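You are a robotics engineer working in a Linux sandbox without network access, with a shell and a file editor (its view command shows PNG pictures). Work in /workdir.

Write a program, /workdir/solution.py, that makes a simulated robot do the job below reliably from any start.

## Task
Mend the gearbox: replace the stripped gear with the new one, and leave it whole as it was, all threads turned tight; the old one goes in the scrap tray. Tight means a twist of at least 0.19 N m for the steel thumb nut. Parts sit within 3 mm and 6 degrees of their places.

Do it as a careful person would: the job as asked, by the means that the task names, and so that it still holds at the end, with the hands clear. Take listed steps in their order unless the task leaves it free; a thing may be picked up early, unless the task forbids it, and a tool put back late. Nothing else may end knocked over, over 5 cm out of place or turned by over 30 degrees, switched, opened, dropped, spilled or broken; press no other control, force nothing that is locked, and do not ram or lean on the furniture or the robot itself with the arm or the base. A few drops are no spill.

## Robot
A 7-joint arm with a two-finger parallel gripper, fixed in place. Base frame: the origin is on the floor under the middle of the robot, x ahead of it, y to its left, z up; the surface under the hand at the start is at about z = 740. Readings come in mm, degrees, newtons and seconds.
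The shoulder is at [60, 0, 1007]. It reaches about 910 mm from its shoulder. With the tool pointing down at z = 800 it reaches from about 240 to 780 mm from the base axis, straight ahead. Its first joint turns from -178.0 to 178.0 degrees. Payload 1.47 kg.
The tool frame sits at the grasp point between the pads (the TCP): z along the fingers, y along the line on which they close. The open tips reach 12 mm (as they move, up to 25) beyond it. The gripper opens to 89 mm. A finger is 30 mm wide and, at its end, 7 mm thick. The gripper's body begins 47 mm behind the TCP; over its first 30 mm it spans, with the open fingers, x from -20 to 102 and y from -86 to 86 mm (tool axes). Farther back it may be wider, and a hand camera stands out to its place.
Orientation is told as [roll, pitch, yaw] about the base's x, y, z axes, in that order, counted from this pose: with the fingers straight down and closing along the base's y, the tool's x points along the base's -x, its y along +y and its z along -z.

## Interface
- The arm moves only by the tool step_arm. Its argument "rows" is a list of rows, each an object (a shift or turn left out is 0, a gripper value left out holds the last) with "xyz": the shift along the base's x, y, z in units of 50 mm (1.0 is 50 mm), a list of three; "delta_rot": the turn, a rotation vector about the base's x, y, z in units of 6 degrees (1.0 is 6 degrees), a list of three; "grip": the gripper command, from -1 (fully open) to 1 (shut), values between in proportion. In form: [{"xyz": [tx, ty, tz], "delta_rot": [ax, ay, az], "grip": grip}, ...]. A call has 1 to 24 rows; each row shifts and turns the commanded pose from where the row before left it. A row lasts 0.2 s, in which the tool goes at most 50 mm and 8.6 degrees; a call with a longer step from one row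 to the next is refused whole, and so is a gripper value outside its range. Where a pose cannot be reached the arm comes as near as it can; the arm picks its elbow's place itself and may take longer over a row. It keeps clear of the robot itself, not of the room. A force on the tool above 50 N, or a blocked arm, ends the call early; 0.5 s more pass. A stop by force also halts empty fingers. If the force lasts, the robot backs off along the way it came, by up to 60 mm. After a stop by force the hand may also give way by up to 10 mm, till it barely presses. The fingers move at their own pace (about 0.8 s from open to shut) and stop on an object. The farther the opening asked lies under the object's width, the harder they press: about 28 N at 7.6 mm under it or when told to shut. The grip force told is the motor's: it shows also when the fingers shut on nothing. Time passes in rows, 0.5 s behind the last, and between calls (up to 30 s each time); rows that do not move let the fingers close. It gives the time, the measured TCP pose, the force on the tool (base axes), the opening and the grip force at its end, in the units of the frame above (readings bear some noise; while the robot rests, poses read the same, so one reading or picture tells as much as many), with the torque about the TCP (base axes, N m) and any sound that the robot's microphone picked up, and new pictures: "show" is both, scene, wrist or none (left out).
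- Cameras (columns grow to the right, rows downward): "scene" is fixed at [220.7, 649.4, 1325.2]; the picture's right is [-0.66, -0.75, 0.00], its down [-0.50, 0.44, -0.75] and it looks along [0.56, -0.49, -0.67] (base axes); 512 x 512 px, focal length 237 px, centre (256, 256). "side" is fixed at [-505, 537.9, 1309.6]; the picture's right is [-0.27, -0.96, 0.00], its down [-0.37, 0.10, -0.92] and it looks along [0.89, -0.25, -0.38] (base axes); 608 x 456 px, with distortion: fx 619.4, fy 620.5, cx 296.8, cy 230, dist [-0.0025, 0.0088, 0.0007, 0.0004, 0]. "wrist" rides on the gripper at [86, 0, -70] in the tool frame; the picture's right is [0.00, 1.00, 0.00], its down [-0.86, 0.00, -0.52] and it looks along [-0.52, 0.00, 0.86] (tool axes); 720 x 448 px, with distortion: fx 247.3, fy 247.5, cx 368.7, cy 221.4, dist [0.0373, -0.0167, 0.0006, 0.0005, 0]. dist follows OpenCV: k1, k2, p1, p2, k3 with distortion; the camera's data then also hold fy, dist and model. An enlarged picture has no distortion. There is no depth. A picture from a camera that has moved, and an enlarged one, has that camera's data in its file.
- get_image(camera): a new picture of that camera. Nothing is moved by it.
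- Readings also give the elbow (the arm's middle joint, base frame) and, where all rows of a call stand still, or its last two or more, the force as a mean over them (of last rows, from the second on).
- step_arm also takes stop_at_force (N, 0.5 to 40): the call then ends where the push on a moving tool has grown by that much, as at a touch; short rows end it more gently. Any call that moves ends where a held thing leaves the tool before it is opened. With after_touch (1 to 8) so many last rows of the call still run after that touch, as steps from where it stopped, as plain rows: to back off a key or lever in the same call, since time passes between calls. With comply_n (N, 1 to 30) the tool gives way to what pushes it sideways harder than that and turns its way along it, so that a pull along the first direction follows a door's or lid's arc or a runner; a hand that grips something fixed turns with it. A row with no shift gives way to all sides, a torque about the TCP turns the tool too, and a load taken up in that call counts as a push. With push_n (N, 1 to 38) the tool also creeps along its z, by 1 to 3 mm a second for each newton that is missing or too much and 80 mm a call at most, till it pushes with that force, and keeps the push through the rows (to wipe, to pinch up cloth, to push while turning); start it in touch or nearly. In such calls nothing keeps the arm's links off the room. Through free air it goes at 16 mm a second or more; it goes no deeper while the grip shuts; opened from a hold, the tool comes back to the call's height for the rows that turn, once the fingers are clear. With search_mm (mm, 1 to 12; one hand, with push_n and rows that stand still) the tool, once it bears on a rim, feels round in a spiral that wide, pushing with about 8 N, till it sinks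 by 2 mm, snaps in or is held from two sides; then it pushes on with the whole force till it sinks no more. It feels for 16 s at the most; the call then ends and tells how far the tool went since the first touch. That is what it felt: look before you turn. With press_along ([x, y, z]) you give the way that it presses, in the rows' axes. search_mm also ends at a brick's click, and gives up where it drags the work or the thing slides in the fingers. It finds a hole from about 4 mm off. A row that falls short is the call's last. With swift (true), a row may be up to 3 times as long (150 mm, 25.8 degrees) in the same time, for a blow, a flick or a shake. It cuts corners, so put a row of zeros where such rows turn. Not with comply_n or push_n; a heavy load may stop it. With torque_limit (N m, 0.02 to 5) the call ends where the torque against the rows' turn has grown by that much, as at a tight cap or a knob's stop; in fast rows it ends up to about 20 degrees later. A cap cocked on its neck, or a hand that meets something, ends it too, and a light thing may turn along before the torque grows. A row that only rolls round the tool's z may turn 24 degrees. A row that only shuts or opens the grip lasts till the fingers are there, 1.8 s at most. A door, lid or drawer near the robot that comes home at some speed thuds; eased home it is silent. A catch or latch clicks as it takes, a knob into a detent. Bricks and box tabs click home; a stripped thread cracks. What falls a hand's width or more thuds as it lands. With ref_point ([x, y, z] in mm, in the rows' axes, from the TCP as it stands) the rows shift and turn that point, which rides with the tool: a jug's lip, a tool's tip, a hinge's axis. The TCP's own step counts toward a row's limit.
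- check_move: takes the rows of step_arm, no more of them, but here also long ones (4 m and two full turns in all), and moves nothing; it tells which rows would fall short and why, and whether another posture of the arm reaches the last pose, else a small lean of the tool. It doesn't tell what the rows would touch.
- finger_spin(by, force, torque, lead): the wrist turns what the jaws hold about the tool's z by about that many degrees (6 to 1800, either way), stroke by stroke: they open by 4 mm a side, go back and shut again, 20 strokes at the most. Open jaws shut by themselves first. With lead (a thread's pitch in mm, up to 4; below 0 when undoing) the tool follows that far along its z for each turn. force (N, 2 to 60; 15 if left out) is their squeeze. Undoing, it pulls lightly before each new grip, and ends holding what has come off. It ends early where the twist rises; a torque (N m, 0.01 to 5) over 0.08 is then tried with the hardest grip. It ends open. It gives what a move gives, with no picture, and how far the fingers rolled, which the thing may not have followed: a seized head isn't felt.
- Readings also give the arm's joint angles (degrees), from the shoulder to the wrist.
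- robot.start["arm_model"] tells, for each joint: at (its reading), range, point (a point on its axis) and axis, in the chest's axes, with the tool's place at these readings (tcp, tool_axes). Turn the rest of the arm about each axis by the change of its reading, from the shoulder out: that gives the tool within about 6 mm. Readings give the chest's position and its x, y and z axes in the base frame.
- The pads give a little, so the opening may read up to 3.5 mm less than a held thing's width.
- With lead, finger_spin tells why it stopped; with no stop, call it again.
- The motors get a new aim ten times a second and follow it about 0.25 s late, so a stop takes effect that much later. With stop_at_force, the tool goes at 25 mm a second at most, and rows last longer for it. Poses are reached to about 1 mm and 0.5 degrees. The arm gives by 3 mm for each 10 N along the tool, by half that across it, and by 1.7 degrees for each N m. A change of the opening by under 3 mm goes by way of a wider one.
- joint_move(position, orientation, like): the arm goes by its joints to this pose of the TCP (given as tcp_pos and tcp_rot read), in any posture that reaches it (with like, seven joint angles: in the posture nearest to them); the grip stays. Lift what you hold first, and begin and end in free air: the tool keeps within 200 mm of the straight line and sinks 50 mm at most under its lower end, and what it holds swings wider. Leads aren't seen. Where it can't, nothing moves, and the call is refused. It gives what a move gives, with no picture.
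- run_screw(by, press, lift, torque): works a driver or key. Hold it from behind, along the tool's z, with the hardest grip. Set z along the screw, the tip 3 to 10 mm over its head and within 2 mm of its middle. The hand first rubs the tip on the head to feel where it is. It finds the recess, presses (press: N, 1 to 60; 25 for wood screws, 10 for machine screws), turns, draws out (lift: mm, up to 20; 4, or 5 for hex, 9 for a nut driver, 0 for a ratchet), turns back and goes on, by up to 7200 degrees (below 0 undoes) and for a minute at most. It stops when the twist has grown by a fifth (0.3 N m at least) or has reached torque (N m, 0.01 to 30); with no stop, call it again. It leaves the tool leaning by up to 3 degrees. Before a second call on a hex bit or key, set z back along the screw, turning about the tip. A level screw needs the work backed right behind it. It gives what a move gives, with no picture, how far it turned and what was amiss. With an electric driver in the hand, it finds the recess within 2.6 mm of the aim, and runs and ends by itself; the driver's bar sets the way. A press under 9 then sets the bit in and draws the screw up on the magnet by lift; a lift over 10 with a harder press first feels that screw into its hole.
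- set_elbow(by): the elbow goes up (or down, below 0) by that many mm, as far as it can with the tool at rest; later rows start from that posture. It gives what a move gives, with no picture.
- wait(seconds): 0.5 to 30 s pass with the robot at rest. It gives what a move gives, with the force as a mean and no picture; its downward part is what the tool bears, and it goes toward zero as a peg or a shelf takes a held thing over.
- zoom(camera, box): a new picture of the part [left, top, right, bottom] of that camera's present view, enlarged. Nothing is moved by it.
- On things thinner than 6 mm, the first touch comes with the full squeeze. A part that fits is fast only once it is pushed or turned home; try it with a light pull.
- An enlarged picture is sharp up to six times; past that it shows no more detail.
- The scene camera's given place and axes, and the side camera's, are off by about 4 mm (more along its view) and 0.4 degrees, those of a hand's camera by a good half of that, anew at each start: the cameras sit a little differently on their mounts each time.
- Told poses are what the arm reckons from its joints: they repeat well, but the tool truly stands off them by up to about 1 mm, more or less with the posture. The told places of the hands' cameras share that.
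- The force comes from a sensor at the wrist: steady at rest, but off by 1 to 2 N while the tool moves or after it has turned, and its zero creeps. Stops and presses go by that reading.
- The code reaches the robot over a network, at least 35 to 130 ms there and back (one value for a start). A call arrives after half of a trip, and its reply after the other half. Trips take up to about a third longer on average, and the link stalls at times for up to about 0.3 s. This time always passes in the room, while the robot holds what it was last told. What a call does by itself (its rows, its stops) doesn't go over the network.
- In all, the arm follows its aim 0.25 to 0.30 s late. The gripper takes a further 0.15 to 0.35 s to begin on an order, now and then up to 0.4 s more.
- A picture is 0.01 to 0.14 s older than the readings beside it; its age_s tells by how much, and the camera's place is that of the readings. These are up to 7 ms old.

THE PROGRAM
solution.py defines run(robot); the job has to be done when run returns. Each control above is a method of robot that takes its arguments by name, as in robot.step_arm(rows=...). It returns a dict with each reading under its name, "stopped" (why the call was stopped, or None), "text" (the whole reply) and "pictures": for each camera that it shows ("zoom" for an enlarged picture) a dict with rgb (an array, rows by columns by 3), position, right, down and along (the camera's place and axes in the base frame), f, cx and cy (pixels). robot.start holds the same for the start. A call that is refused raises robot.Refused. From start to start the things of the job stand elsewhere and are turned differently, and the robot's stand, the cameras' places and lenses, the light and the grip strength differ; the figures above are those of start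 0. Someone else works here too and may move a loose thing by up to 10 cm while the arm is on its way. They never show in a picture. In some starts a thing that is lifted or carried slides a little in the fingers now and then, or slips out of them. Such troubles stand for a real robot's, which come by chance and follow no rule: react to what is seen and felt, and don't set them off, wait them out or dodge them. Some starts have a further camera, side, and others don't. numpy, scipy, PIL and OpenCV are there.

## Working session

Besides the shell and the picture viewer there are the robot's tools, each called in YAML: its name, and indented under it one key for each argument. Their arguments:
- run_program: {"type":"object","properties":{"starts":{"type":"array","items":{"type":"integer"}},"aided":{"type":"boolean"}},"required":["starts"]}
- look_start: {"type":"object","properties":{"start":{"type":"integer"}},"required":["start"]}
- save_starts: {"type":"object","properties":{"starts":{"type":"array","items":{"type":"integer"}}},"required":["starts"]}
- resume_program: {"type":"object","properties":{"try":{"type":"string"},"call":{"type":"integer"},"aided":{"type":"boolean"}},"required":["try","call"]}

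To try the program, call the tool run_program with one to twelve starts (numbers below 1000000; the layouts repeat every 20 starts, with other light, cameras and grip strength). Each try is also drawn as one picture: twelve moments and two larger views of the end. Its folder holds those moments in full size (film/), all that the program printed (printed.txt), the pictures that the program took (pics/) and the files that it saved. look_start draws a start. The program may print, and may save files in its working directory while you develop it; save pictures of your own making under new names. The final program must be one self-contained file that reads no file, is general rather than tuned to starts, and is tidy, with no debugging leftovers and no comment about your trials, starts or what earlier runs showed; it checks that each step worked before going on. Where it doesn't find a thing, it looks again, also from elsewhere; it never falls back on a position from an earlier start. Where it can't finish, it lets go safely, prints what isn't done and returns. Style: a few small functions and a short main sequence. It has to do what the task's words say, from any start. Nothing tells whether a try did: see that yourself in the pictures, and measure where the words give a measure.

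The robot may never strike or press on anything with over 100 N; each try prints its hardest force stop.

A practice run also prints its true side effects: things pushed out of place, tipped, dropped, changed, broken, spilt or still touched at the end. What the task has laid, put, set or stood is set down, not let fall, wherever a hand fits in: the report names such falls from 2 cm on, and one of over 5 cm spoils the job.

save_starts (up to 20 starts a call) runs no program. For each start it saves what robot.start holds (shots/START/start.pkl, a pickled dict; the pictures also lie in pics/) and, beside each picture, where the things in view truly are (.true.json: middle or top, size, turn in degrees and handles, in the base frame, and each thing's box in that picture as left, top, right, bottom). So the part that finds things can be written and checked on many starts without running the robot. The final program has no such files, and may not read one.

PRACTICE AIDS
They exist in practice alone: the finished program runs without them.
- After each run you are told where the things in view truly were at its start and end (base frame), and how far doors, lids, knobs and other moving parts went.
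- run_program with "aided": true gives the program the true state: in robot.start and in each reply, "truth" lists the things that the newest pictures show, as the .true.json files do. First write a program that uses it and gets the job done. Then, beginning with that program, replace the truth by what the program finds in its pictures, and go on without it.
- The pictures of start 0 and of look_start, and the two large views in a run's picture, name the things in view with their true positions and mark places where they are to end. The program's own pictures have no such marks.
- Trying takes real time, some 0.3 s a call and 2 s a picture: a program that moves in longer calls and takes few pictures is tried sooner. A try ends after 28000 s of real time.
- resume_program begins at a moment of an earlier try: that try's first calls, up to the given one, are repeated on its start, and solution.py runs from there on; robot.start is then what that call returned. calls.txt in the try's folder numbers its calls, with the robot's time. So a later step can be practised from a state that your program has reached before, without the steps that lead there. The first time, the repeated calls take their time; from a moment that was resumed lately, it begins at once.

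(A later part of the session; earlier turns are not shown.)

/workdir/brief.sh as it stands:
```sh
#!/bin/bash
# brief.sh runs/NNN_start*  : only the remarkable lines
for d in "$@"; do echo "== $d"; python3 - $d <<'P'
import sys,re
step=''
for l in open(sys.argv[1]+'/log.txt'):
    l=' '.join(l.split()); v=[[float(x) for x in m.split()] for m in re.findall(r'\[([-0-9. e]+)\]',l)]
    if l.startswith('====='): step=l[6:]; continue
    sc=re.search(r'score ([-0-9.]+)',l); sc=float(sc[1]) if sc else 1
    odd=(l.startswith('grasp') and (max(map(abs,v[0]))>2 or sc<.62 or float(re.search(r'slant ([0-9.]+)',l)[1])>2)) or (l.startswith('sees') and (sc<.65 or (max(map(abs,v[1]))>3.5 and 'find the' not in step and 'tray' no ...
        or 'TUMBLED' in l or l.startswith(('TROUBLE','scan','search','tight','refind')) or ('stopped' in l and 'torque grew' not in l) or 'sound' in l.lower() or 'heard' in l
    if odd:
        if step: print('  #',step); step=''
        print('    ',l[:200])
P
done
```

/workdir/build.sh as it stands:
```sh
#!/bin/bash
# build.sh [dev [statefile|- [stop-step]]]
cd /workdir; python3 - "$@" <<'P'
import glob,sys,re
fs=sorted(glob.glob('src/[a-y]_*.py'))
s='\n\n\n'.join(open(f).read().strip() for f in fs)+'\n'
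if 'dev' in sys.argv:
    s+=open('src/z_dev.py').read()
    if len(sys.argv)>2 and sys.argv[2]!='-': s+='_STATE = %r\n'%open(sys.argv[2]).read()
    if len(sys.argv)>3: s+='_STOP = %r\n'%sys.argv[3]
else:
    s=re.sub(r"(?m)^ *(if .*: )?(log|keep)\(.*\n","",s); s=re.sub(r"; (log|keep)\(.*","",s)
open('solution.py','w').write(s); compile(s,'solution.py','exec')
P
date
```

run_program:
  starts: [141,142,143,144,145,146,149,150]

```text
start 141: the program ran to its end; ended at 563 s after 262 calls; force stops 0; side effects: none; picture: runs/045_start141/film.png
truly, at the start (base frame, mm): gearbox housing middle [312.0, 323.0, 784.0], turned -62.0 degrees; brass pinion middle [287.0, 359.0, 796.0], turned -62.0 degrees; large gear middle [322.0, 291.0, 796.0], turned -62.0 degrees; new gear middle [366.0, 466.0, 759.0], turned 53.0 degrees; gear cover middle [307.0, 320.0, 815.0], turned -62.0 degrees; steel thumb nut middle [275.0, 381.0, 817.0], turned -62.0 degrees; steel thumb nut middle [339.0, 259.0, 817.0], turned -62.0 degrees; stripped gear middle [303.0, 330.0, 796.0], turned -62.0 degrees; scrap top [455.0, 425.0, 752.0], turned -117.0 degrees; red t-shirt middle [170.0, 802.0, 779.0], its own corners (two of the hem, then the upper outer ends) [[231.0, 778.0, 745.0], [162.0, 780.0, 745.0], [103.0, 886.0, 745.0], [182.0, 847.0, 745.0]], the middle of its top edge [172.0, 826.0, 823.0], 17% lying open; white basket middle [148.0, 806.0, 770.0], turned -45.0 degrees; brown work mat middle [349.0, 328.0, 745.0], turned -45.0 degrees
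truly, at the end (base frame, mm): gearbox housing middle [312.0, 322.0, 784.0], turned -62.0 degrees; brass pinion middle [287.0, 358.0, 796.0], turned -63.0 degrees; large gear middle [322.0, 289.0, 796.0], turned -62.0 degrees; new gear middle [301.0, 329.0, 796.0], turned 152.0 degrees; gear cover middle [307.0, 318.0, 815.0], turned -63.0 degrees; steel thumb nut middle [275.0, 380.0, 817.0], turned 113.0 degrees; steel thumb nut middle [339.0, 258.0, 817.0], turned -105.0 degrees; stripped gear middle [456.0, 424.0, 761.0], turned 173.0 degrees; scrap top [456.0, 426.0, 752.0], turned -118.0 degrees; brown work mat middle [349.0, 328.0, 745.0], turned -45.0 degrees; scrap tray middle [457.0, 427.0, 762.0], turned -118.0 degrees; gearbox leaflet middle [642.0, 528.0, 873.0], turned -46.0 degrees
Thumb nut 1 is tightened to 0.30 N m.
Thumb nut 2 is tightened to 0.30 N m.
The gearbox is mended.

start 142: the program ran to its end; ended at 666 s after 352 calls; force stops 0; side effects: none; picture: runs/045_start142/film.png
truly, at the start (base frame, mm): gearbox housing middle [527.0, 205.0, 784.0], turned -57.0 degrees; brass pinion middle [498.0, 239.0, 796.0], turned -57.0 degrees; large gear middle [540.0, 174.0, 796.0], turned -57.0 degrees; new gear middle [585.0, 329.0, 748.0], turned 112.0 degrees; gear cover middle [522.0, 202.0, 815.0], turned -57.0 degrees; steel thumb nut middle [484.0, 260.0, 817.0], turned -57.0 degrees; steel thumb nut middle [560.0, 144.0, 817.0], turned -57.0 degrees; stripped gear middle [517.0, 212.0, 796.0], turned -57.0 degrees; scrap top [396.0, 358.0, 755.0], turned -37.0 degrees; scrap tray middle [396.0, 358.0, 765.0], turned -37.0 degrees; red t-shirt middle [312.0, 660.0, 779.0], its own corners (two of the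 hem, then the upper outer ends) [[373.0, 636.0, 745.0], [304.0, 638.0, 745.0], [245.0, 744.0, 745.0], [323.0, 706.0, 745.0]], the middle of its top edge [314.0, 685.0, 823.0], 17% lying open; white basket middle [290.0, 665.0, 770.0], turned -45.0 degrees
truly, at the end (base frame, mm): gearbox housing middle [527.0, 206.0, 784.0], turned -57.0 degrees; brass pinion middle [498.0, 240.0, 796.0], turned -57.0 degrees; large gear middle [540.0, 175.0, 796.0], turned -56.0 degrees; new gear middle [516.0, 213.0, 796.0], turned -3.0 degrees; gear cover middle [523.0, 203.0, 815.0], turned -57.0 degrees; steel thumb nut middle [485.0, 261.0, 817.0], turned 112.0 degrees; steel thumb nut middle [560.0, 145.0, 817.0], turned -80.0 degrees; stripped gear middle [398.0, 359.0, 763.0], turned -39.0 degrees; scrap top [396.0, 358.0, 755.0], turned -38.0 degrees; brown work mat middle [526.0, 190.0, 745.0], turned -38.0 degrees; scrap tray middle [396.0, 358.0, 765.0], turned -38.0 degrees; gearbox leaflet middle [666.0, 503.0, 873.0], turned -51.0 degrees
lay the stripped gear in the scrap tray: a move was cut short
The stripped gear has slipped out of the fingers.
fit the new gear: the grip has missed
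Thumb nut 1 is tightened to 0.27 N m.
Thumb nut 2 is tightened to 0.29 N m.
The gearbox is mended.

start 143: the program ran to its end; ended at 552 s after 285 calls; force stops 0; side effects: none; picture: runs/045_start143/film.png
truly, at the start (base frame, mm): gearbox housing middle [447.0, 269.0, 784.0], turned -73.0 degrees; large gear middle [451.0, 236.0, 796.0], turned -73.0 degrees; new gear middle [530.0, 138.0, 759.0], turned 15.0 degrees; gear cover middle [442.0, 267.0, 815.0], turned -73.0 degrees; steel thumb nut middle [422.0, 334.0, 817.0], turned -73.0 degrees; steel thumb nut middle [462.0, 201.0, 817.0], turned -73.0 degrees; stripped gear middle [439.0, 279.0, 796.0], turned -73.0 degrees; scrap top [351.0, 432.0, 755.0], turned -46.0 degrees; brown work mat middle [453.0, 246.0, 745.0], turned -46.0 degrees
truly, at the end (base frame, mm): gearbox housing middle [445.0, 269.0, 784.0], turned -74.0 degrees; large gear middle [449.0, 236.0, 796.0], turned -74.0 degrees; new gear middle [437.0, 279.0, 796.0], turned 124.0 degrees; gear cover middle [440.0, 268.0, 815.0], turned -74.0 degrees; steel thumb nut middle [421.0, 334.0, 817.0], turned 105.0 degrees; steel thumb nut middle [459.0, 201.0, 817.0], turned -74.0 degrees; stripped gear middle [351.0, 434.0, 763.0], turned -55.0 degrees; scrap top [351.0, 433.0, 755.0], turned -46.0 degrees; brown work mat middle [453.0, 247.0, 745.0], turned -46.0 degrees; scrap tray middle [351.0, 433.0, 765.0], turned -46.0 degrees; gearbox leaflet middle [684.0, 448.0, 873.0], turned -62.0 degrees
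Thumb nut 1 is tightened to 0.31 N m.
Thumb nut 2 is tightened to 0.32 N m.
The gearbox is mended.

start 144: the program ran to its end; ended at 610 s after 303 calls; force stops 0; side effects: none; picture: runs/045_start144/film.png
truly, at the start (base frame, mm): gearbox housing middle [439.0, 194.0, 784.0], turned -38.0 degrees; brass pinion middle [400.0, 216.0, 796.0], turned -38.0 degrees; large gear middle [461.0, 169.0, 796.0], turned -38.0 degrees; new gear middle [622.0, 276.0, 755.0], turned -48.0 degrees; gear cover middle [435.0, 189.0, 815.0], turned -38.0 degrees; steel thumb nut middle [381.0, 232.0, 817.0], turned -38.0 degrees; steel thumb nut middle [489.0, 146.0, 817.0], turned -38.0 degrees; stripped gear middle [427.0, 197.0, 796.0], turned -38.0 degrees; scrap top [484.0, 364.0, 755.0], turned -96.0 degrees; red t-shirt middle [241.0, 731.0, 779.0], its own corners (two of the hem, then the upper outer ends) [[302.0, 707.0, 745.0], [233.0, 709.0, 745.0], [174.0, 815.0, 745.0], [252.0, 777.0, 745.0]], the middle of its top edge [243.0, 755.0, 823.0], 17% lying open; white basket middle [219.0, 735.0, 770.0], turned -45.0 degrees; scrap tray middle [484.0, 364.0, 765.0], turned -96.0 degrees
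truly, at the end (base frame, mm): gearbox housing middle [438.0, 193.0, 784.0], turned -38.0 degrees; brass pinion middle [400.0, 216.0, 796.0], turned -38.0 degrees; large gear middle [460.0, 168.0, 796.0], turned -38.0 degrees; new gear middle [426.0, 196.0, 796.0], turned -128.0 degrees; gear cover middle [435.0, 188.0, 815.0], turned -38.0 degrees; steel thumb nut middle [381.0, 232.0, 817.0], turned 121.0 degrees; steel thumb nut middle [489.0, 146.0, 817.0], turned -78.0 degrees; stripped gear middle [485.0, 365.0, 763.0], turned -16.0 degrees; scrap top [485.0, 364.0, 755.0], turned -96.0 degrees; brown work mat middle [437.0, 255.0, 745.0], turned -42.0 degrees; scrap tray middle [485.0, 364.0, 765.0], turned -96.0 degrees; gearbox leaflet middle [661.0, 507.0, 873.0], turned -44.0 degrees
Thumb nut 1 is tightened to 0.28 N m.
Thumb nut 2 is tightened to 0.30 N m.
The gearbox is mended.

start 145: the program ran to its end; ended at 545 s after 277 calls; force stops 0; side effects: none; picture: runs/045_start145/film.png
truly, at the start (base frame, mm): gearbox housing middle [412.0, 373.0, 784.0], turned -50.0 degrees; brass pinion middle [379.0, 403.0, 796.0], turned -50.0 degrees; large gear middle [429.0, 344.0, 796.0], turned -50.0 degrees; new gear middle [590.0, 308.0, 759.0], turned -11.0 degrees; gear cover middle [408.0, 370.0, 815.0], turned -50.0 degrees; steel thumb nut middle [363.0, 422.0, 817.0], turned -50.0 degrees; steel thumb nut middle [452.0, 317.0, 817.0], turned -50.0 degrees; stripped gear middle [401.0, 379.0, 796.0], turned -50.0 degrees; scrap top [430.0, 549.0, 755.0], turned -8.0 degrees; scrap tray middle [430.0, 549.0, 765.0], turned -8.0 degrees; brown work mat middle [449.0, 393.0, 745.0], turned -37.0 degrees
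truly, at the end (base frame, mm): gearbox housing middle [412.0, 373.0, 784.0], turned -51.0 degrees; brass pinion middle [379.0, 403.0, 796.0], turned -50.0 degrees; large gear middle [428.0, 344.0, 796.0], turned -51.0 degrees; gear cover middle [407.0, 369.0, 815.0], turned -51.0 degrees; steel thumb nut middle [363.0, 423.0, 817.0], turned 106.0 degrees; steel thumb nut middle [451.0, 316.0, 817.0], turned -117.0 degrees; stripped gear middle [432.0, 549.0, 763.0], turned -91.0 degrees; scrap top [430.0, 549.0, 755.0], turned -8.0 degrees; brown work mat middle [449.0, 394.0, 745.0], turned -37.0 degrees; scrap tray middle [430.0, 549.0, 765.0], turned -8.0 degrees; gearbox leaflet middle [641.0, 639.0, 873.0], turned -34.0 degrees
Thumb nut 1 is tightened to 0.32 N m.
Thumb nut 2 is tightened to 0.32 N m.
The gearbox is mended.

start 146: the program ran to its end; ended at 582 s after 290 calls; force stops 0; side effects: none; picture: runs/045_start146/film.png
truly, at the start (base frame, mm): gearbox housing middle [473.0, 355.0, 784.0], turned -102.0 degrees; brass pinion middle [476.0, 399.0, 796.0], turned -102.0 degrees; large gear middle [460.0, 324.0, 796.0], turned -102.0 degrees; new gear middle [564.0, 531.0, 748.0], turned 42.0 degrees; gear cover middle [467.0, 356.0, 815.0], turned -102.0 degrees; steel thumb nut middle [481.0, 423.0, 817.0], turned -102.0 degrees; steel thumb nut middle [453.0, 288.0, 817.0], turned -102.0 degrees; stripped gear middle [471.0, 367.0, 796.0], turned -102.0 degrees; scrap top [406.0, 528.0, 755.0], turned 102.0 degrees; brown work mat middle [459.0, 377.0, 745.0], turned -48.0 degrees
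truly, at the end (base frame, mm): gearbox housing middle [471.0, 355.0, 784.0], turned -102.0 degrees; brass pinion middle [475.0, 399.0, 796.0], turned -103.0 degrees; large gear middle [459.0, 324.0, 796.0], turned -102.0 degrees; new gear middle [468.0, 367.0, 796.0], turned -157.0 degrees; gear cover middle [465.0, 355.0, 815.0], turned -102.0 degrees; steel thumb nut middle [480.0, 423.0, 817.0], turned 108.0 degrees; steel thumb nut middle [451.0, 288.0, 817.0], turned 98.0 degrees; stripped gear middle [408.0, 529.0, 763.0], turned -86.0 degrees; scrap top [406.0, 529.0, 755.0], turned 102.0 degrees; brown work mat middle [459.0, 377.0, 745.0], turned -48.0 degrees; scrap tray middle [406.0, 529.0, 765.0], turned 102.0 degrees
Thumb nut 1 is tightened to 0.31 N m.
start the second nut: the grip has missed
Thumb nut 2 is tightened to 0.37 N m.
The gearbox is mended.

start 149: the program ran to its end; ended at 564 s after 275 calls; force stops 0; side effects: none; picture: runs/045_start149/film.png
truly, at the start (base frame, mm): gearbox housing middle [382.0, -31.0, 784.0], turned -81.0 degrees; brass pinion middle [369.0, 12.0, 796.0], turned -81.0 degrees; large gear middle [381.0, -64.0, 796.0], turned -81.0 degrees; new gear middle [490.0, -102.0, 759.0], turned 175.0 degrees; gear cover middle [376.0, -32.0, 815.0], turned -81.0 degrees; steel thumb nut middle [365.0, 37.0, 817.0], turned -81.0 degrees; steel thumb nut middle [387.0, -100.0, 817.0], turned -81.0 degrees; stripped gear middle [375.0, -20.0, 796.0], turned -81.0 degrees; scrap top [444.0, 145.0, 755.0], turned -84.0 degrees; brown work mat middle [411.0, -65.0, 745.0], turned -84.0 degrees; gearbox leaflet middle [741.0, 3.0, 873.0], turned -103.0 degrees; scrap tray middle [444.0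, 145.0, 765.0], turned -84.0 degrees
truly, at the end (base frame, mm): gearbox housing middle [381.0, -31.0, 784.0], turned -82.0 degrees; brass pinion middle [369.0, 12.0, 796.0], turned -82.0 degrees; large gear middle [380.0, -64.0, 796.0], turned -82.0 degrees; new gear middle [374.0, -20.0, 796.0], turned 63.0 degrees; gear cover middle [375.0, -32.0, 815.0], turned -82.0 degrees; steel thumb nut middle [365.0, 36.0, 817.0], turned 79.0 degrees; steel thumb nut middle [386.0, -100.0, 817.0], turned -115.0 degrees; stripped gear middle [445.0, 145.0, 763.0], turned -63.0 degrees; scrap top [444.0, 145.0, 755.0], turned -84.0 degrees; scrap tray middle [444.0, 145.0, 765.0], turned -84.0 degrees; brown work mat middle [411.0, -65.0, 745.0], turned -84.0 degrees; gearbox leaflet middle [741.0, 3.0, 873.0], turned -103.0 degrees
Thumb nut 1 is tightened to 0.35 N m.
Thumb nut 2 is tightened to 0.33 N m.
The gearbox is mended.

start 150: the program ran to its end; ended at 538 s after 261 calls; force stops 0; side effects: none; picture: runs/045_start150/film.png
truly, at the start (base frame, mm): gearbox housing middle [454.0, 283.0, 784.0], turned -35.0 degrees; large gear middle [478.0, 259.0, 796.0], turned -35.0 degrees; new gear middle [713.0, 199.0, 759.0], turned 48.0 degrees; gear cover middle [451.0, 279.0, 815.0], turned -35.0 degrees; steel thumb nut middle [394.0, 318.0, 817.0], turned -35.0 degrees; steel thumb nut middle [507.0, 239.0, 817.0], turned -35.0 degrees; stripped gear middle [442.0, 286.0, 796.0], turned -35.0 degrees; scrap top [385.0, 469.0, 755.0], turned -48.0 degrees; scrap tray middle [385.0, 469.0, 765.0], turned -48.0 degrees; brown work mat middle [482.0, 280.0, 745.0], turned -48.0 degrees; gearbox leaflet middle [718.0, 466.0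, 873.0], turned -32.0 degrees
truly, at the end (base frame, mm): gearbox housing middle [454.0, 283.0, 784.0], turned -35.0 degrees; large gear middle [477.0, 259.0, 796.0], turned -36.0 degrees; new gear middle [441.0, 284.0, 796.0], turned -15.0 degrees; gear cover middle [450.0, 278.0, 815.0], turned -35.0 degrees; steel thumb nut middle [394.0, 317.0, 817.0], turned 128.0 degrees; steel thumb nut middle [507.0, 238.0, 817.0], turned -74.0 degrees; stripped gear middle [386.0, 471.0, 763.0], turned -13.0 degrees; scrap top [386.0, 470.0, 755.0], turned -48.0 degrees; brown work mat middle [482.0, 281.0, 745.0], turned -48.0 degrees; scrap tray middle [386.0, 470.0, 765.0], turned -48.0 degrees; gearbox leaflet middle [718.0, 466.0, 873.0], turned -32.0 degrees
Thumb nut 1 is tightened to 0.30 N m.
Thumb nut 2 is tightened to 0.34 N m.
The gearbox is mended.
```

```bash
cd /workdir && for d in runs/045_start*; do sed -n '/===== fit the cover/,$p' $d/log.txt | grep "sees new gear" | sed 's/  */ /g'; done; ./brief.sh runs/045_start* | grep -v "tight\|search\|grasp cover\|scan" | cut -c1-130; ./build.sh
```

```text
 sees new gear [301.55 329.48 787.43] [-0.2 -0.28 0.03] tilt 0.21 score 0.9 
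 sees new gear [515.26 212.49 786.84] [-0.18 0.27 -0.56] tilt 0.2 score 0.95 
 sees new gear [437.04 277.81 786.71] [-0.33 -0.33 -0.69] tilt 0.08 score 0.97 
 sees new gear [425.56 195.97 786.66] [-0.03 -0.36 -0.44] tilt 0.05 score 0.96 
 sees new gear [399.98 377.77 786.21] [-0.34 -0.79 -0.89] tilt 0.24 score 0.97 
 sees new gear [469.12 367.63 787.09] [ 0.18 0.18 -0.51] tilt 0.11 score 0.98 
 sees new gear [372.18 -21.11 786.37] [-0.43 -0.01 -0.33] tilt 0.22 score 0.96 
 sees new gear [441.05 285.29 786.99] [ 0.11 -0.27 -0.21] tilt 0.13 score 0.97 
== runs/045_start141
  # find the scrap tray after call 22
     sees scrap tray [454.46 424.21 747.89] [-12.71 -6.27 -2.51] tilt 9.73 score 0.84
  # lay the stripped gear in the scrap tray after call 102
     sees scrap tray [455.81 424.98 746.6 ] [ 1.36 0.78 -1.29] tilt 8.6 score 0.85
     sees stripped gear [455.48 423.6 751.39] [-0.15 -2.97 -1.8 ] tilt 7.74 score 0.87
== runs/045_start142
  # lay the stripped gear in the scrap tray after call 104
     114 t246 514.9 213.2 843.0 | 0.0 0.3 -138.0 F 0.5 0.3 0.4 Mz -0.01 w 0.0 23 q7 -11 stopped in row 1: the held thing left the 
     TROUBLE a move was cut short
     sees stripped gear [482.9 224.74 741.38] [-31.55 11.74 -9.02] tilt 34.2 score 0.27 TUMBLEDTUMBLED
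  # fit the new gear after call 137
     TROUBLE the grip has missed
     sees new gear [553.15 300.97 741.97] [-31.67 -28.45 3.25] tilt 56.47 score 0.08 TUMBLEDTUMBLED
     sees new gear [544.18 416.63 738.91] [ -1.33 0.96 -11.49] tilt 0.03 score 0.97
== runs/045_start143
  # fit the new gear after call 122
     grasp new gear [-0.27 -0.28 -4.17] slant 0.19 score 0.69
== runs/045_start144
  # find the new gear after call 20
     sees new gear [620.76 274.57 745.19] [-3.09 1.52 -4.91] tilt 17.57 score 0.92
  # fit the new gear after call 122
     sees new gear [620.83 275.15 744.97] [ 0.07 0.58 -0.23] tilt 17.39 score 0.93
  # fit the cover after call 157
== runs/045_start145
== runs/045_start146
  # fit the new gear after call 124
     grasp new gear [-0.06 -0.18 -0.49] slant 0.01 score 0.6
  # start the second nut after call 225
     TROUBLE the grip has missed
     sees thumb nut [516.98 298.38 749. ] [-19.18 25.19 -1.6 ] tilt 53.75 score 0.17
== runs/045_start149
  # fit the new gear after call 122
== runs/045_start150
  # fit the new gear after call 122
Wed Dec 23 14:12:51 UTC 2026
```

```bash
cd /workdir && wc solution.py && awk 'length>130{print FILENAME": "FNR": "length}' solution.py; grep -n -i -E "log\(|keep\(|debug|trial|start [0-9]|runs/|TODO|open\(|pickle|imwrite|\.save" solution.py; python -m pyflakes solution.py 2>&1 | head
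```

```text
 1450  8571 67381 solution.py
526:    return np.moveaxis(np.log(cv2.GaussianBlur(view.rgb, (0, 0), 0.8) + 15), 2, 0)
605:        sizes = abs(np.log(stats[:, cv2.CC_STAT_AREA] * MAP_RES ** 2 / np.prod(TRAY.size)))
python3.13: No module named pyflakes
```

```bash
cd /workdir && sed -n 1,420p solution.py
```

```text
"""Replace the stripped gear of the gearbox.

The thumb nuts and the cover are taken off and parked on the mat, the old gear is laid in the scrap tray, the new one
is meshed in, and cover and nuts go back on. Parts are located by fitting their outlines to the hand camera's pictures.
Lengths are in mm, angles in degrees. A part's frame lies in the middle of its underside, with z up.
"""
from collections import namedtuple

import cv2
import numpy as np
from scipy.optimize import least_squares
from scipy.spatial.transform import Rotation

UP = np.array([0.0, 0.0, 1.0])


class Failed(Exception):
    """A step did not work."""


# ---------------------------------------------------------------- geometry

class Pose:
    """A rigid placement; `a @ b` chains poses or maps points."""

    def __init__(self, p=(0, 0, 0), R=np.eye(3)):
        self.p, self.R = np.array(p, float), np.array(R, float)

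    def __matmul__(self, other):
        if isinstance(other, Pose):
            return Pose(self @ other.p, self.R @ other.R)
        return np.asarray(other, float) @ self.R.T + self.p

    def inv(self):
        return Pose(-self.p @ self.R, self.R.T)

    def moved(self, shift, turn=(0, 0, 0)):
        """Shifted along, and turned about its own origin round, the base axes."""
        return Pose(self.p + shift, rotation(turn) @ self.R)

    def spun(self, angle):
        """Turned about its own z."""
        return Pose(self.p, self.R @ rotation(UP * angle))

    def at_height(self, z):
        return Pose([*self.p[:2], z], self.R)

    @property
    def yaw(self):
        return bearing(self.R[:, 0])

    @property
    def tilt(self):
        return np.degrees(np.arccos(np.clip(self.R[2, 2], -1, 1)))


def rotation(vector):
    return Rotation.from_rotvec(np.array(vector, float), degrees=True).as_matrix()


def turn_between(a, b):
    return Rotation.from_matrix(b.R @ a.R.T).as_rotvec(degrees=True)


def slant(a, b):
    """The angle between the z axes of two poses."""
    return (a.inv() @ b).tilt


def upright(p, yaw=0.0):
    return Pose(p, rotation(UP * yaw))


def wrap(angle, period=360):
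    return (angle + period / 2) % period - period / 2


def bearing(v):
    return np.degrees(np.arctan2(v[1], v[0]))


def polar(radius, angle, z=0.0):
    a = np.radians(angle)
    return np.stack(np.broadcast_arrays(radius * np.cos(a), radius * np.sin(a), z), -1).astype(float)


def apart(a, b):
    """Level distance between two points."""
    return np.hypot(a[0] - b[0], a[1] - b[1])


# An outline is an array of short straight edges, each given by its two ends.

def joined(*outlines):
    return np.concatenate(outlines)


def polygon(corners, step):
    edges = []
    for a, b in zip(corners, np.roll(corners, -1, 0)):
        line = np.linspace(a, b, max(1, round(np.linalg.norm(b - a) / step)) + 1)
        edges += zip(line, line[1:])
    return np.array(edges)


def circle(radius, z, count=24):
    return polygon(polar(radius, np.arange(count) * 360 / count, z), np.inf)


def rectangle(length, width, z, step):
    return polygon(np.array([[1, 1, 1], [-1, 1, 1], [-1, -1, 1], [1, -1, 1]]) * [length / 2, width / 2, z], step)


def toothed(count, profile, z, step):
    """A wheel's rim from the (radius, angle) corners of one tooth."""
    return polygon(np.array([polar(r, a + i * 360 / count, z) for i in range(count) for r, a in profile]), step)


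# ---------------------------------------------------------------- the parts

def gear_rim(count):
    flank = [(count + rise, np.degrees(half / (count + rise))) for rise, half in ((-2.3, 1.57), (-0.44, 1.6), (1.86, 0.65))]
    return toothed(count, [(r, -a) for r, a in flank] + flank[::-1], 8, 2.5)


def knurls(radius, z):
    """Half of a thumb nut's rim."""
    rim = toothed(24, [(radius, 0), (radius - 0.5, 7.5)], z, np.inf)
    return rim[rim[..., 0].mean(1) > 2]


# The gearbox's frame is that of its cover when fitted.
STUDS = [Pose([x, 0, 4]) for x in (-69, 69)]
PINION_SEAT, GEAR_SEAT, WHEEL_SEAT = (Pose([x, 0, -18]) for x in (-44, -11.5, 33))
BOX_HEIGHT, RIB_HEIGHT, STUD_HEIGHT = 55, 18, 7
PITCH, THREAD_LENGTH = 1.0, 6.0
MAT_SIZE, MAT_THICKNESS, TRAY_FLOOR = (560, 245), 11, 4

GEAR_BORE, NUT_BORE, STUD_TOP = circle(2.7, 17, 20), circle(3.25, 14), circle(2.05, STUD_HEIGHT)
HUB = joined(circle(7.1, 17), GEAR_BORE)
NUT_RIMS = joined(knurls(12, 14), knurls(12.5, 5.5) * [-1, 1, 1])
PLATE, RIB = rectangle(160, 54, 4, 5), rectangle(56, 14, RIB_HEIGHT, 5)
HOUSING = joined(rectangle(160, 54, -18, 5), rectangle(184, 78, -47, 5))
CLOSED_BOX = joined(PLATE, *(stud @ circle(12, 14) for stud in STUDS))
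OPEN_BOX = joined(PINION_SEAT @ HUB, WHEEL_SEAT @ HUB, *(stud @ STUD_TOP[::2] for stud in STUDS))
BOX_EDGES, LID = joined(OPEN_BOX, HOUSING), joined(PLATE, RIB)

# outline: its edges as seen from above, about `top` over its underside; size: length and width; period: the turn after
# which it looks the same; grip: its width between the pads; tips: the finger tips' height on it; waists: the height of
# its wheel's middle when it lies upright, on its rim and upside down.
Kind = namedtuple("Kind", "outline top size period grip tips waists", defaults=[None] * 3)
GEAR = Kind(joined(gear_rim(20), HUB), 17, (44, 44), 18, 14.2, 11, (4, 21.7, 13))
UPTURNED_GEAR = GEAR._replace(outline=joined(gear_rim(20) + 9 * UP, GEAR_BORE, GEAR_BORE), grip=43.4, tips=9)
NUT = Kind(joined(circle(11.75, 14, 36), NUT_BORE), 14, (25, 25), 1, 24.3, 2.5, (9.5, 12.2, 4.5))
COVER = Kind(joined(PLATE, *(stud @ circle(3.7, 0, 16) for stud in STUDS)), 4, (160, 54), 180, 14.1, 6)
TRAY = Kind(joined(rectangle(100, 85, 28, 3), rectangle(94, 79, 28, 8), rectangle(92, 77, TRAY_FLOOR, 10)), 28, (100, 85), 180)

# How a fallen nut comes to rest, with its collar toward +x: on its rim alone, or on its rim and its collar.
ON_RIM = Pose(NUT.waists[1] * UP, rotation([0, -90, 0])) @ Pose(-NUT.waists[0] * UP)
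ON_RIM_AND_COLLAR = Pose(4.9 * UP, rotation([0, -44, 0]))


def flat_nut(quarters):
    """The bore of an upright or upturned nut and the rims whose bevels don't show from -x: far upper and near lower."""
    return joined(NUT_BORE, NUT_RIMS + (NUT.waists[quarters] - NUT.waists[0]) * UP)


def fallen_nut(pose, eye):
    """The edges of a nut in some pose that show from a point."""
    eye, drums = pose.inv() @ eye, [(12, 5, 14, 20), (7, 0, 5, 180)]
    sides = [polar(radius, bearing(eye) + side, [z, z + 1]) for radius, bottom, top, spacing in drums
             for side in range(-90, 91, spacing) for z in np.arange(bottom + 1, top - 1, 2.5)]
    edges = joined(sides, NUT.outline, circle(11.75, 5, 36), circle(7, 0), circle(3.25, 0))
    x, y, z = (edges.mean(1) + np.arange(1.5, 40, 1.5)[:, None, None] * eye / np.linalg.norm(eye)).T
    hidden = sum((np.hypot(x, y) < radius - 0.4) & (bottom < z) & (z < top) for radius, bottom, top, _ in drums)
    return pose @ edges[~hidden.any(1)]


class Part:
    """A loose thing: the pose where it was last seen or lost, and the quarter turns by which it has tumbled over there."""

    def __init__(self, name, kind):
        self.name, self.kind = name, kind
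        self.pose, self.lost, self.quarters = None, False, 0
        self.balks = []  # the hand's yaws at which something has been in the way of it

    @property
    def on_rim(self):
        return self.quarters == 1

    @property
    def shape(self):
        return UPTURNED_GEAR if self.kind is GEAR and self.quarters else self.kind

    @property
    def edges(self):
        return self.pose @ self.shape.outline

    @property
    def hull(self):
        return self.pose @ joined(self.shape.outline * [1.2, 1.2, 1], self.kind.outline * [1, 1, 0])


# ---------------------------------------------------------------- seeing

FAINT = 0.03
LOOSE = [3, 3, 5, 5, 5, 5]


def camera_pose(picture):
    return Pose(picture["position"], np.column_stack([picture[k] for k in ("right", "down", "along")]))


def pixels(picture, camera, points):
    """Where points show in a picture; those behind the camera or far aside land outside of it."""
    x, y, z = np.moveaxis(camera.inv() @ points, -1, 0)
    x, y = x / np.maximum(z, 1), y / np.maximum(z, 1)
    k1, k2, p1, p2, k3 = picture.get("dist", np.zeros(5))
    r2 = np.minimum(x * x + y * y, 3.2)
    gain = 1 + r2 * (k1 + r2 * (k2 + r2 * k3))
    x, y = x * gain + 2 * p1 * x * y + p2 * (r2 + 2 * x * x), y * gain + 2 * p2 * x * y + p1 * (r2 + 2 * y * y)
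    return np.stack([picture["cx"] + picture["f"] * x, picture["cy"] + picture.get("fy", picture["f"]) * y], -1)


def blank(mask, uv):
    cv2.fillConvexPoly(mask, cv2.convexHull(np.clip(uv, -9999, 9999).reshape(-1, 2).astype(np.int32)), 0)


def without(picture, hulls):
    """The picture, with whatever lies within some sets of points left aside."""
    free = picture["free"].copy()
    for hull in hulls:
        blank(free, pixels(picture, picture["camera"], hull))
    return dict(picture, free=free)


class TopView:
    """A picture redrawn on a level square round `centre`: columns run along x, rows along y, `res` mm apart."""

    def __init__(self, picture, centre, half, res):
        camera = picture.get("camera") or camera_pose(picture)
        self.eye, self.res, self.corner = camera.p, res, np.array(centre, float) - [half, half, 0]
        ticks = np.arange(0, 2 * half, res)
        self.grid = self.corner + np.stack([*np.meshgrid(ticks, ticks), np.zeros((len(ticks),) * 2)], -1)
        uv = np.clip(pixels(picture, camera, self.grid), -9, 9999).astype(np.float32)
        rgb = picture["rgb"].astype(np.float32)
        self.seen = cv2.remap(picture.get("free", np.ones(rgb.shape[:2], np.uint8)), uv, None, cv2.INTER_NEAREST)
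        self.rgb = cv2.remap(rgb, uv, None, cv2.INTER_LINEAR, borderMode=cv2.BORDER_REPLICATE)

    def project(self, points):
        rays = points - self.eye
        return (self.eye - self.corner + rays * (self.corner[2] - self.eye[2]) / rays[..., 2:])[..., :2] / self.res

    def trace(self, edges):
        """The middles and unit normals of edges as they show here."""
        ends = self.project(edges)
        normal = (ends[:, 1] - ends[:, 0])[:, ::-1] * [1, -1]
        return ends.mean(1), normal / (np.linalg.norm(normal, axis=1, keepdims=True) + 1e-9)

    def gradients(self, blur):
        """Per pixel: the colour gradient's direction at double angle (two values) and its squared size."""
        smooth, level = (cv2.GaussianBlur(self.rgb, (0, 0), sigma) for sigma in (blur, 10))
        gy, gx = np.gradient(smooth, axis=(0, 1)) / (level + 15) * blur
        field = np.stack([gx * gx - gy * gy, 2 * gx * gy, gx * gx + gy * gy], -1).sum(2)
        return field * cv2.erode(self.seen, np.ones((5, 5), np.uint8))[..., None]

    def directions(self, blur):
        """Edge directions, weighted alike for all but the faintest edges."""
        field = self.gradients(blur)
        return field[..., :2] / (field[..., 2:] + FAINT ** 2)


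def sample(image, uv):
    return cv2.remap(image, np.clip(uv, -9, 9999).astype(np.float32), None, cv2.INTER_LINEAR)


def doubled(normal):
    return np.stack([normal[:, 0] ** 2 - normal[:, 1] ** 2, 2 * normal[:, 0] * normal[:, 1]], -1).astype(np.float32)


def search(view, outline, guesses, reach, blur=1.5):
    """Slide each guessed pose up to `reach` along the level; return the one that fits best and its score (0..1)."""
    n = int(reach / view.res)
    pad = 2 * n + 1
    field = view.directions(blur)
    a, b = (np.pad(field[..., k], pad) for k in (0, 1))
    best = None, -np.inf
    for pose in guesses:
        uv, normal = view.trace(pose @ outline)
        starts = np.clip(np.rint(uv).astype(int) + pad - n, 0, len(a) - pad)
        score = np.zeros((pad, pad), np.float32)
        for (u, v), (c, s) in zip(starts, doubled(normal) / len(uv)):
            score += c * a[v:v + pad, u:u + pad] + s * b[v:v + pad, u:u + pad]
        if score.max() > best[1]:
            v, u = np.unravel_index(score.argmax(), score.shape)
            scale = view.res * (view.eye - (pose @ outline).mean((0, 1)))[2] / (view.eye - view.corner)[2]
            best = pose.moved([(u - n) * scale, (v - n) * scale, 0]), score.max()
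    return best


def nearest_edges(view, field, edges, reach):
    """For each outline edge: its normal, and the place and weight of the best picture edge within `reach` pixels."""
    uv, normal = view.trace(edges)
    steps = np.arange(-reach, reach + 0.1, 0.5)
    values = sample(field, uv[:, None] + steps[:, None] * normal[:, None])
    strength = np.sqrt(np.maximum(0, (values[..., :2] * doubled(normal)[:, None]).sum(-1)))
    peaks = (strength[:, 1:-1] >= strength[:, 2:]) & (strength[:, 1:-1] > strength[:, :-2])
    merit = peaks * np.sqrt(strength[:, 1:-1]) * np.exp(-(steps[1:-1] / reach) ** 2)
    rows, k = np.arange(len(uv)), merit.argmax(1) + 1
    left, top, right = (strength[rows, k + i] for i in (-1, 0, 1))
    offset = steps[k] + 0.25 * np.clip((right - left) / np.maximum(2 * top - left - right, 1e-6), -1, 1)
    return normal, uv + offset[:, None] * normal, peaks.any(1) * top ** 2 / (top ** 2 + FAINT ** 2)


def agreement(view, field, edges):
    """How well the picture bears out an outline (up to 1), leaving aside up to half of it where it is hidden."""
    uv, normal = view.trace(edges)
    shown = max(sample(view.seen, uv[None]).sum(), len(uv) / 2)
    return (sample(field, uv[None])[0] * doubled(normal)).sum() / shown


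def refine(view, outline, pose, slack, reaches=(6, 4, 3, 2, 2, 2)):
    """Fit a pose to the view's edges and score it. `slack` tells how freely it may shift along and turn about its axes."""
    field, slack, x = view.gradients(1.0), np.array(slack, float), np.zeros(6)

    def placed(x):
        return pose @ Pose(x[:3] * slack[:3], rotation(x[3:] * slack[3:]))

    for reach in reaches:
        normal, target, trust = nearest_edges(view, field, placed(x) @ outline, reach)
        miss, *varied = [((view.trace(placed(y) @ outline)[0] - target) * normal).sum(1) for y in (x, *(x + np.eye(6) / 100))]
        slope, step = 100 * (varied - miss), np.zeros(6)
        for _ in range(5):
            weight = trust / (1 + ((miss + step @ slope) * 3 / reach) ** 2) ** 2
            step = np.linalg.solve(slope * weight @ slope.T + np.eye(6), -slope * weight @ miss - x)
        x += step
    return placed(x), agreement(view, view.directions(1.0), placed(x) @ outline)


def best_fit(fits):
    return max(fits, key=lambda fit: fit[1])


def leading(fits, count):
    """The poses of the best few fits."""
    return [pose for pose, _ in sorted(fits, key=lambda fit: -fit[1])[:count]]


def spun(pose, period, step=2.5):
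    """The pose in all its turns about its own axis."""
    return [pose.spun(wrap(angle, period)) for angle in np.arange(0, period, step)]


def leaned(pose, most, step):
    """The pose tipped every way by up to `most`."""
    return [pose] + [pose.moved(0, polar(lean, way)) for lean in np.arange(step, most + 1, step)
                     for way in np.arange(0, 360, 60 * step / lean)]


def part_view(picture, kind, pose, reach):
    return TopView(picture, pose @ (kind.top * UP), reach + 0.75 * kind.size[0], max(0.2, kind.size[0] / 300))


def tipped_wheel(view, kind, edges, rough):
    """A rough pose for a gear or a nut that may lie aslant: all leans are tried about the bore, where `rough` has it."""
    bore, field = rough @ (kind.top * UP), view.directions(2.5)
    sight = (bore - view.eye) / (view.eye - bore)[2]
    ways = [way for depth in range(-8, 13, 4) for way in leaned(upright(bore + depth * sight, bearing(sight)), 56, 7)]
    guesses = [pose @ Pose(-kind.top * UP) for way in ways for pose in spun(way, kind.period, 3)]
    return max(guesses, key=lambda pose: agreement(view, field, pose @ edges))


def tipped_plate(picture, kind, guess, reach):
    """A rough pose for the cover or the tray that may lie aslant, found in ever finer steps."""
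    pose = upright(guess.p)
    for res, turns, lean, rise in ((2, 180, 45, 16), (1, 10, 14, 12), (0.5, 5, 5, 4)):
        view = TopView(picture, pose @ (kind.top * UP), reach + 0.75 * kind.size[0], res)
        guesses = [way.moved(z * UP) for turned in spun(pose, turns, 2 * res) for way in leaned(turned, lean, 4.5 * res)
                   for z in np.arange(-rise, rise + 1, 4 * res)]
        pose, reach = search(view, kind.outline[::2], guesses, reach, 1.2)[0], 7 * res
    return pose


def fit_knurls(picture, rough, slack, quarters=0):
    """A closer fit of a nut that lies upright or upside down."""
    view, edges = TopView(picture, rough @ (NUT.top * UP), 28, 0.12), flat_nut(quarters)
    away = rough.spun(bearing((rough.p - view.eye) @ rough.R))
    pose, score = refine(view, edges, search(view, edges, spun(away, 15, 1.5), 1, 2.5)[0], slack)
    return pose.spun(-(rough.inv() @ pose).yaw), score


def fit_flat_nut(picture, guess, reach, quarters):
    """The pose and score of a nut that lies upright or upside down, and may lean on something."""
    view, face = part_view(picture, NUT, guess, reach), joined(circle(11.75, NUT.waists[quarters] + 4.5, 36), NUT_BORE)
    level, _ = search(view, NUT_BORE, [search(view, face, [guess], reach, 3)[0]], 6, 2)
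    leaning = tipped_wheel(view, NUT, flat_nut(quarters), level)
    return best_fit(fit_knurls(picture, rough, LOOSE, quarters) for rough in (level, leaning))


def fit_fallen_nut(picture, rest, guess, reach):
    """The level pose under a nut that rests in a given way, and its score. A fair score is raised: steel mirrors the ground."""
    coarse, fine = (TopView(picture, guess.p + NUT.waists[1] * UP, reach + 25, res) for res in (0.4, 0.2))
    fits = [search(coarse, fallen_nut(rest, way.inv() @ fine.eye), [way], reach)
            for rise in (0, -MAT_THICKNESS) for way in spun(guess.moved(rise * UP), 360, 6)]
    pose, score = best_fit(refine(fine, fallen_nut(rest, pose.inv() @ fine.eye), pose, [3, 3, 1, 0, 1, 5])
                           for pose in leading(fits, 8))
    return pose, score + 0.12 * (score > 0.52)


def fit_loose(picture, kind, guess, reach):
    """The pose and score of a part that lies within `reach` of the guess, at any height and lean."""
    view = part_view(picture, kind, guess, reach)
    fit = refine(view, kind.outline, search(view, kind.outline, spun(guess, kind.period), reach, 2)[0], LOOSE)
    if kind is NUT:
        return fit_knurls(picture, fit[0], LOOSE) if fit[1] > 0.4 else fit
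    if fit[1] > 0.68:
        return fit
    if kind.waists:
        rough = tipped_wheel(view, kind, kind.outline, search(view, GEAR_BORE, [guess], reach, 2)[0])
    else:
```

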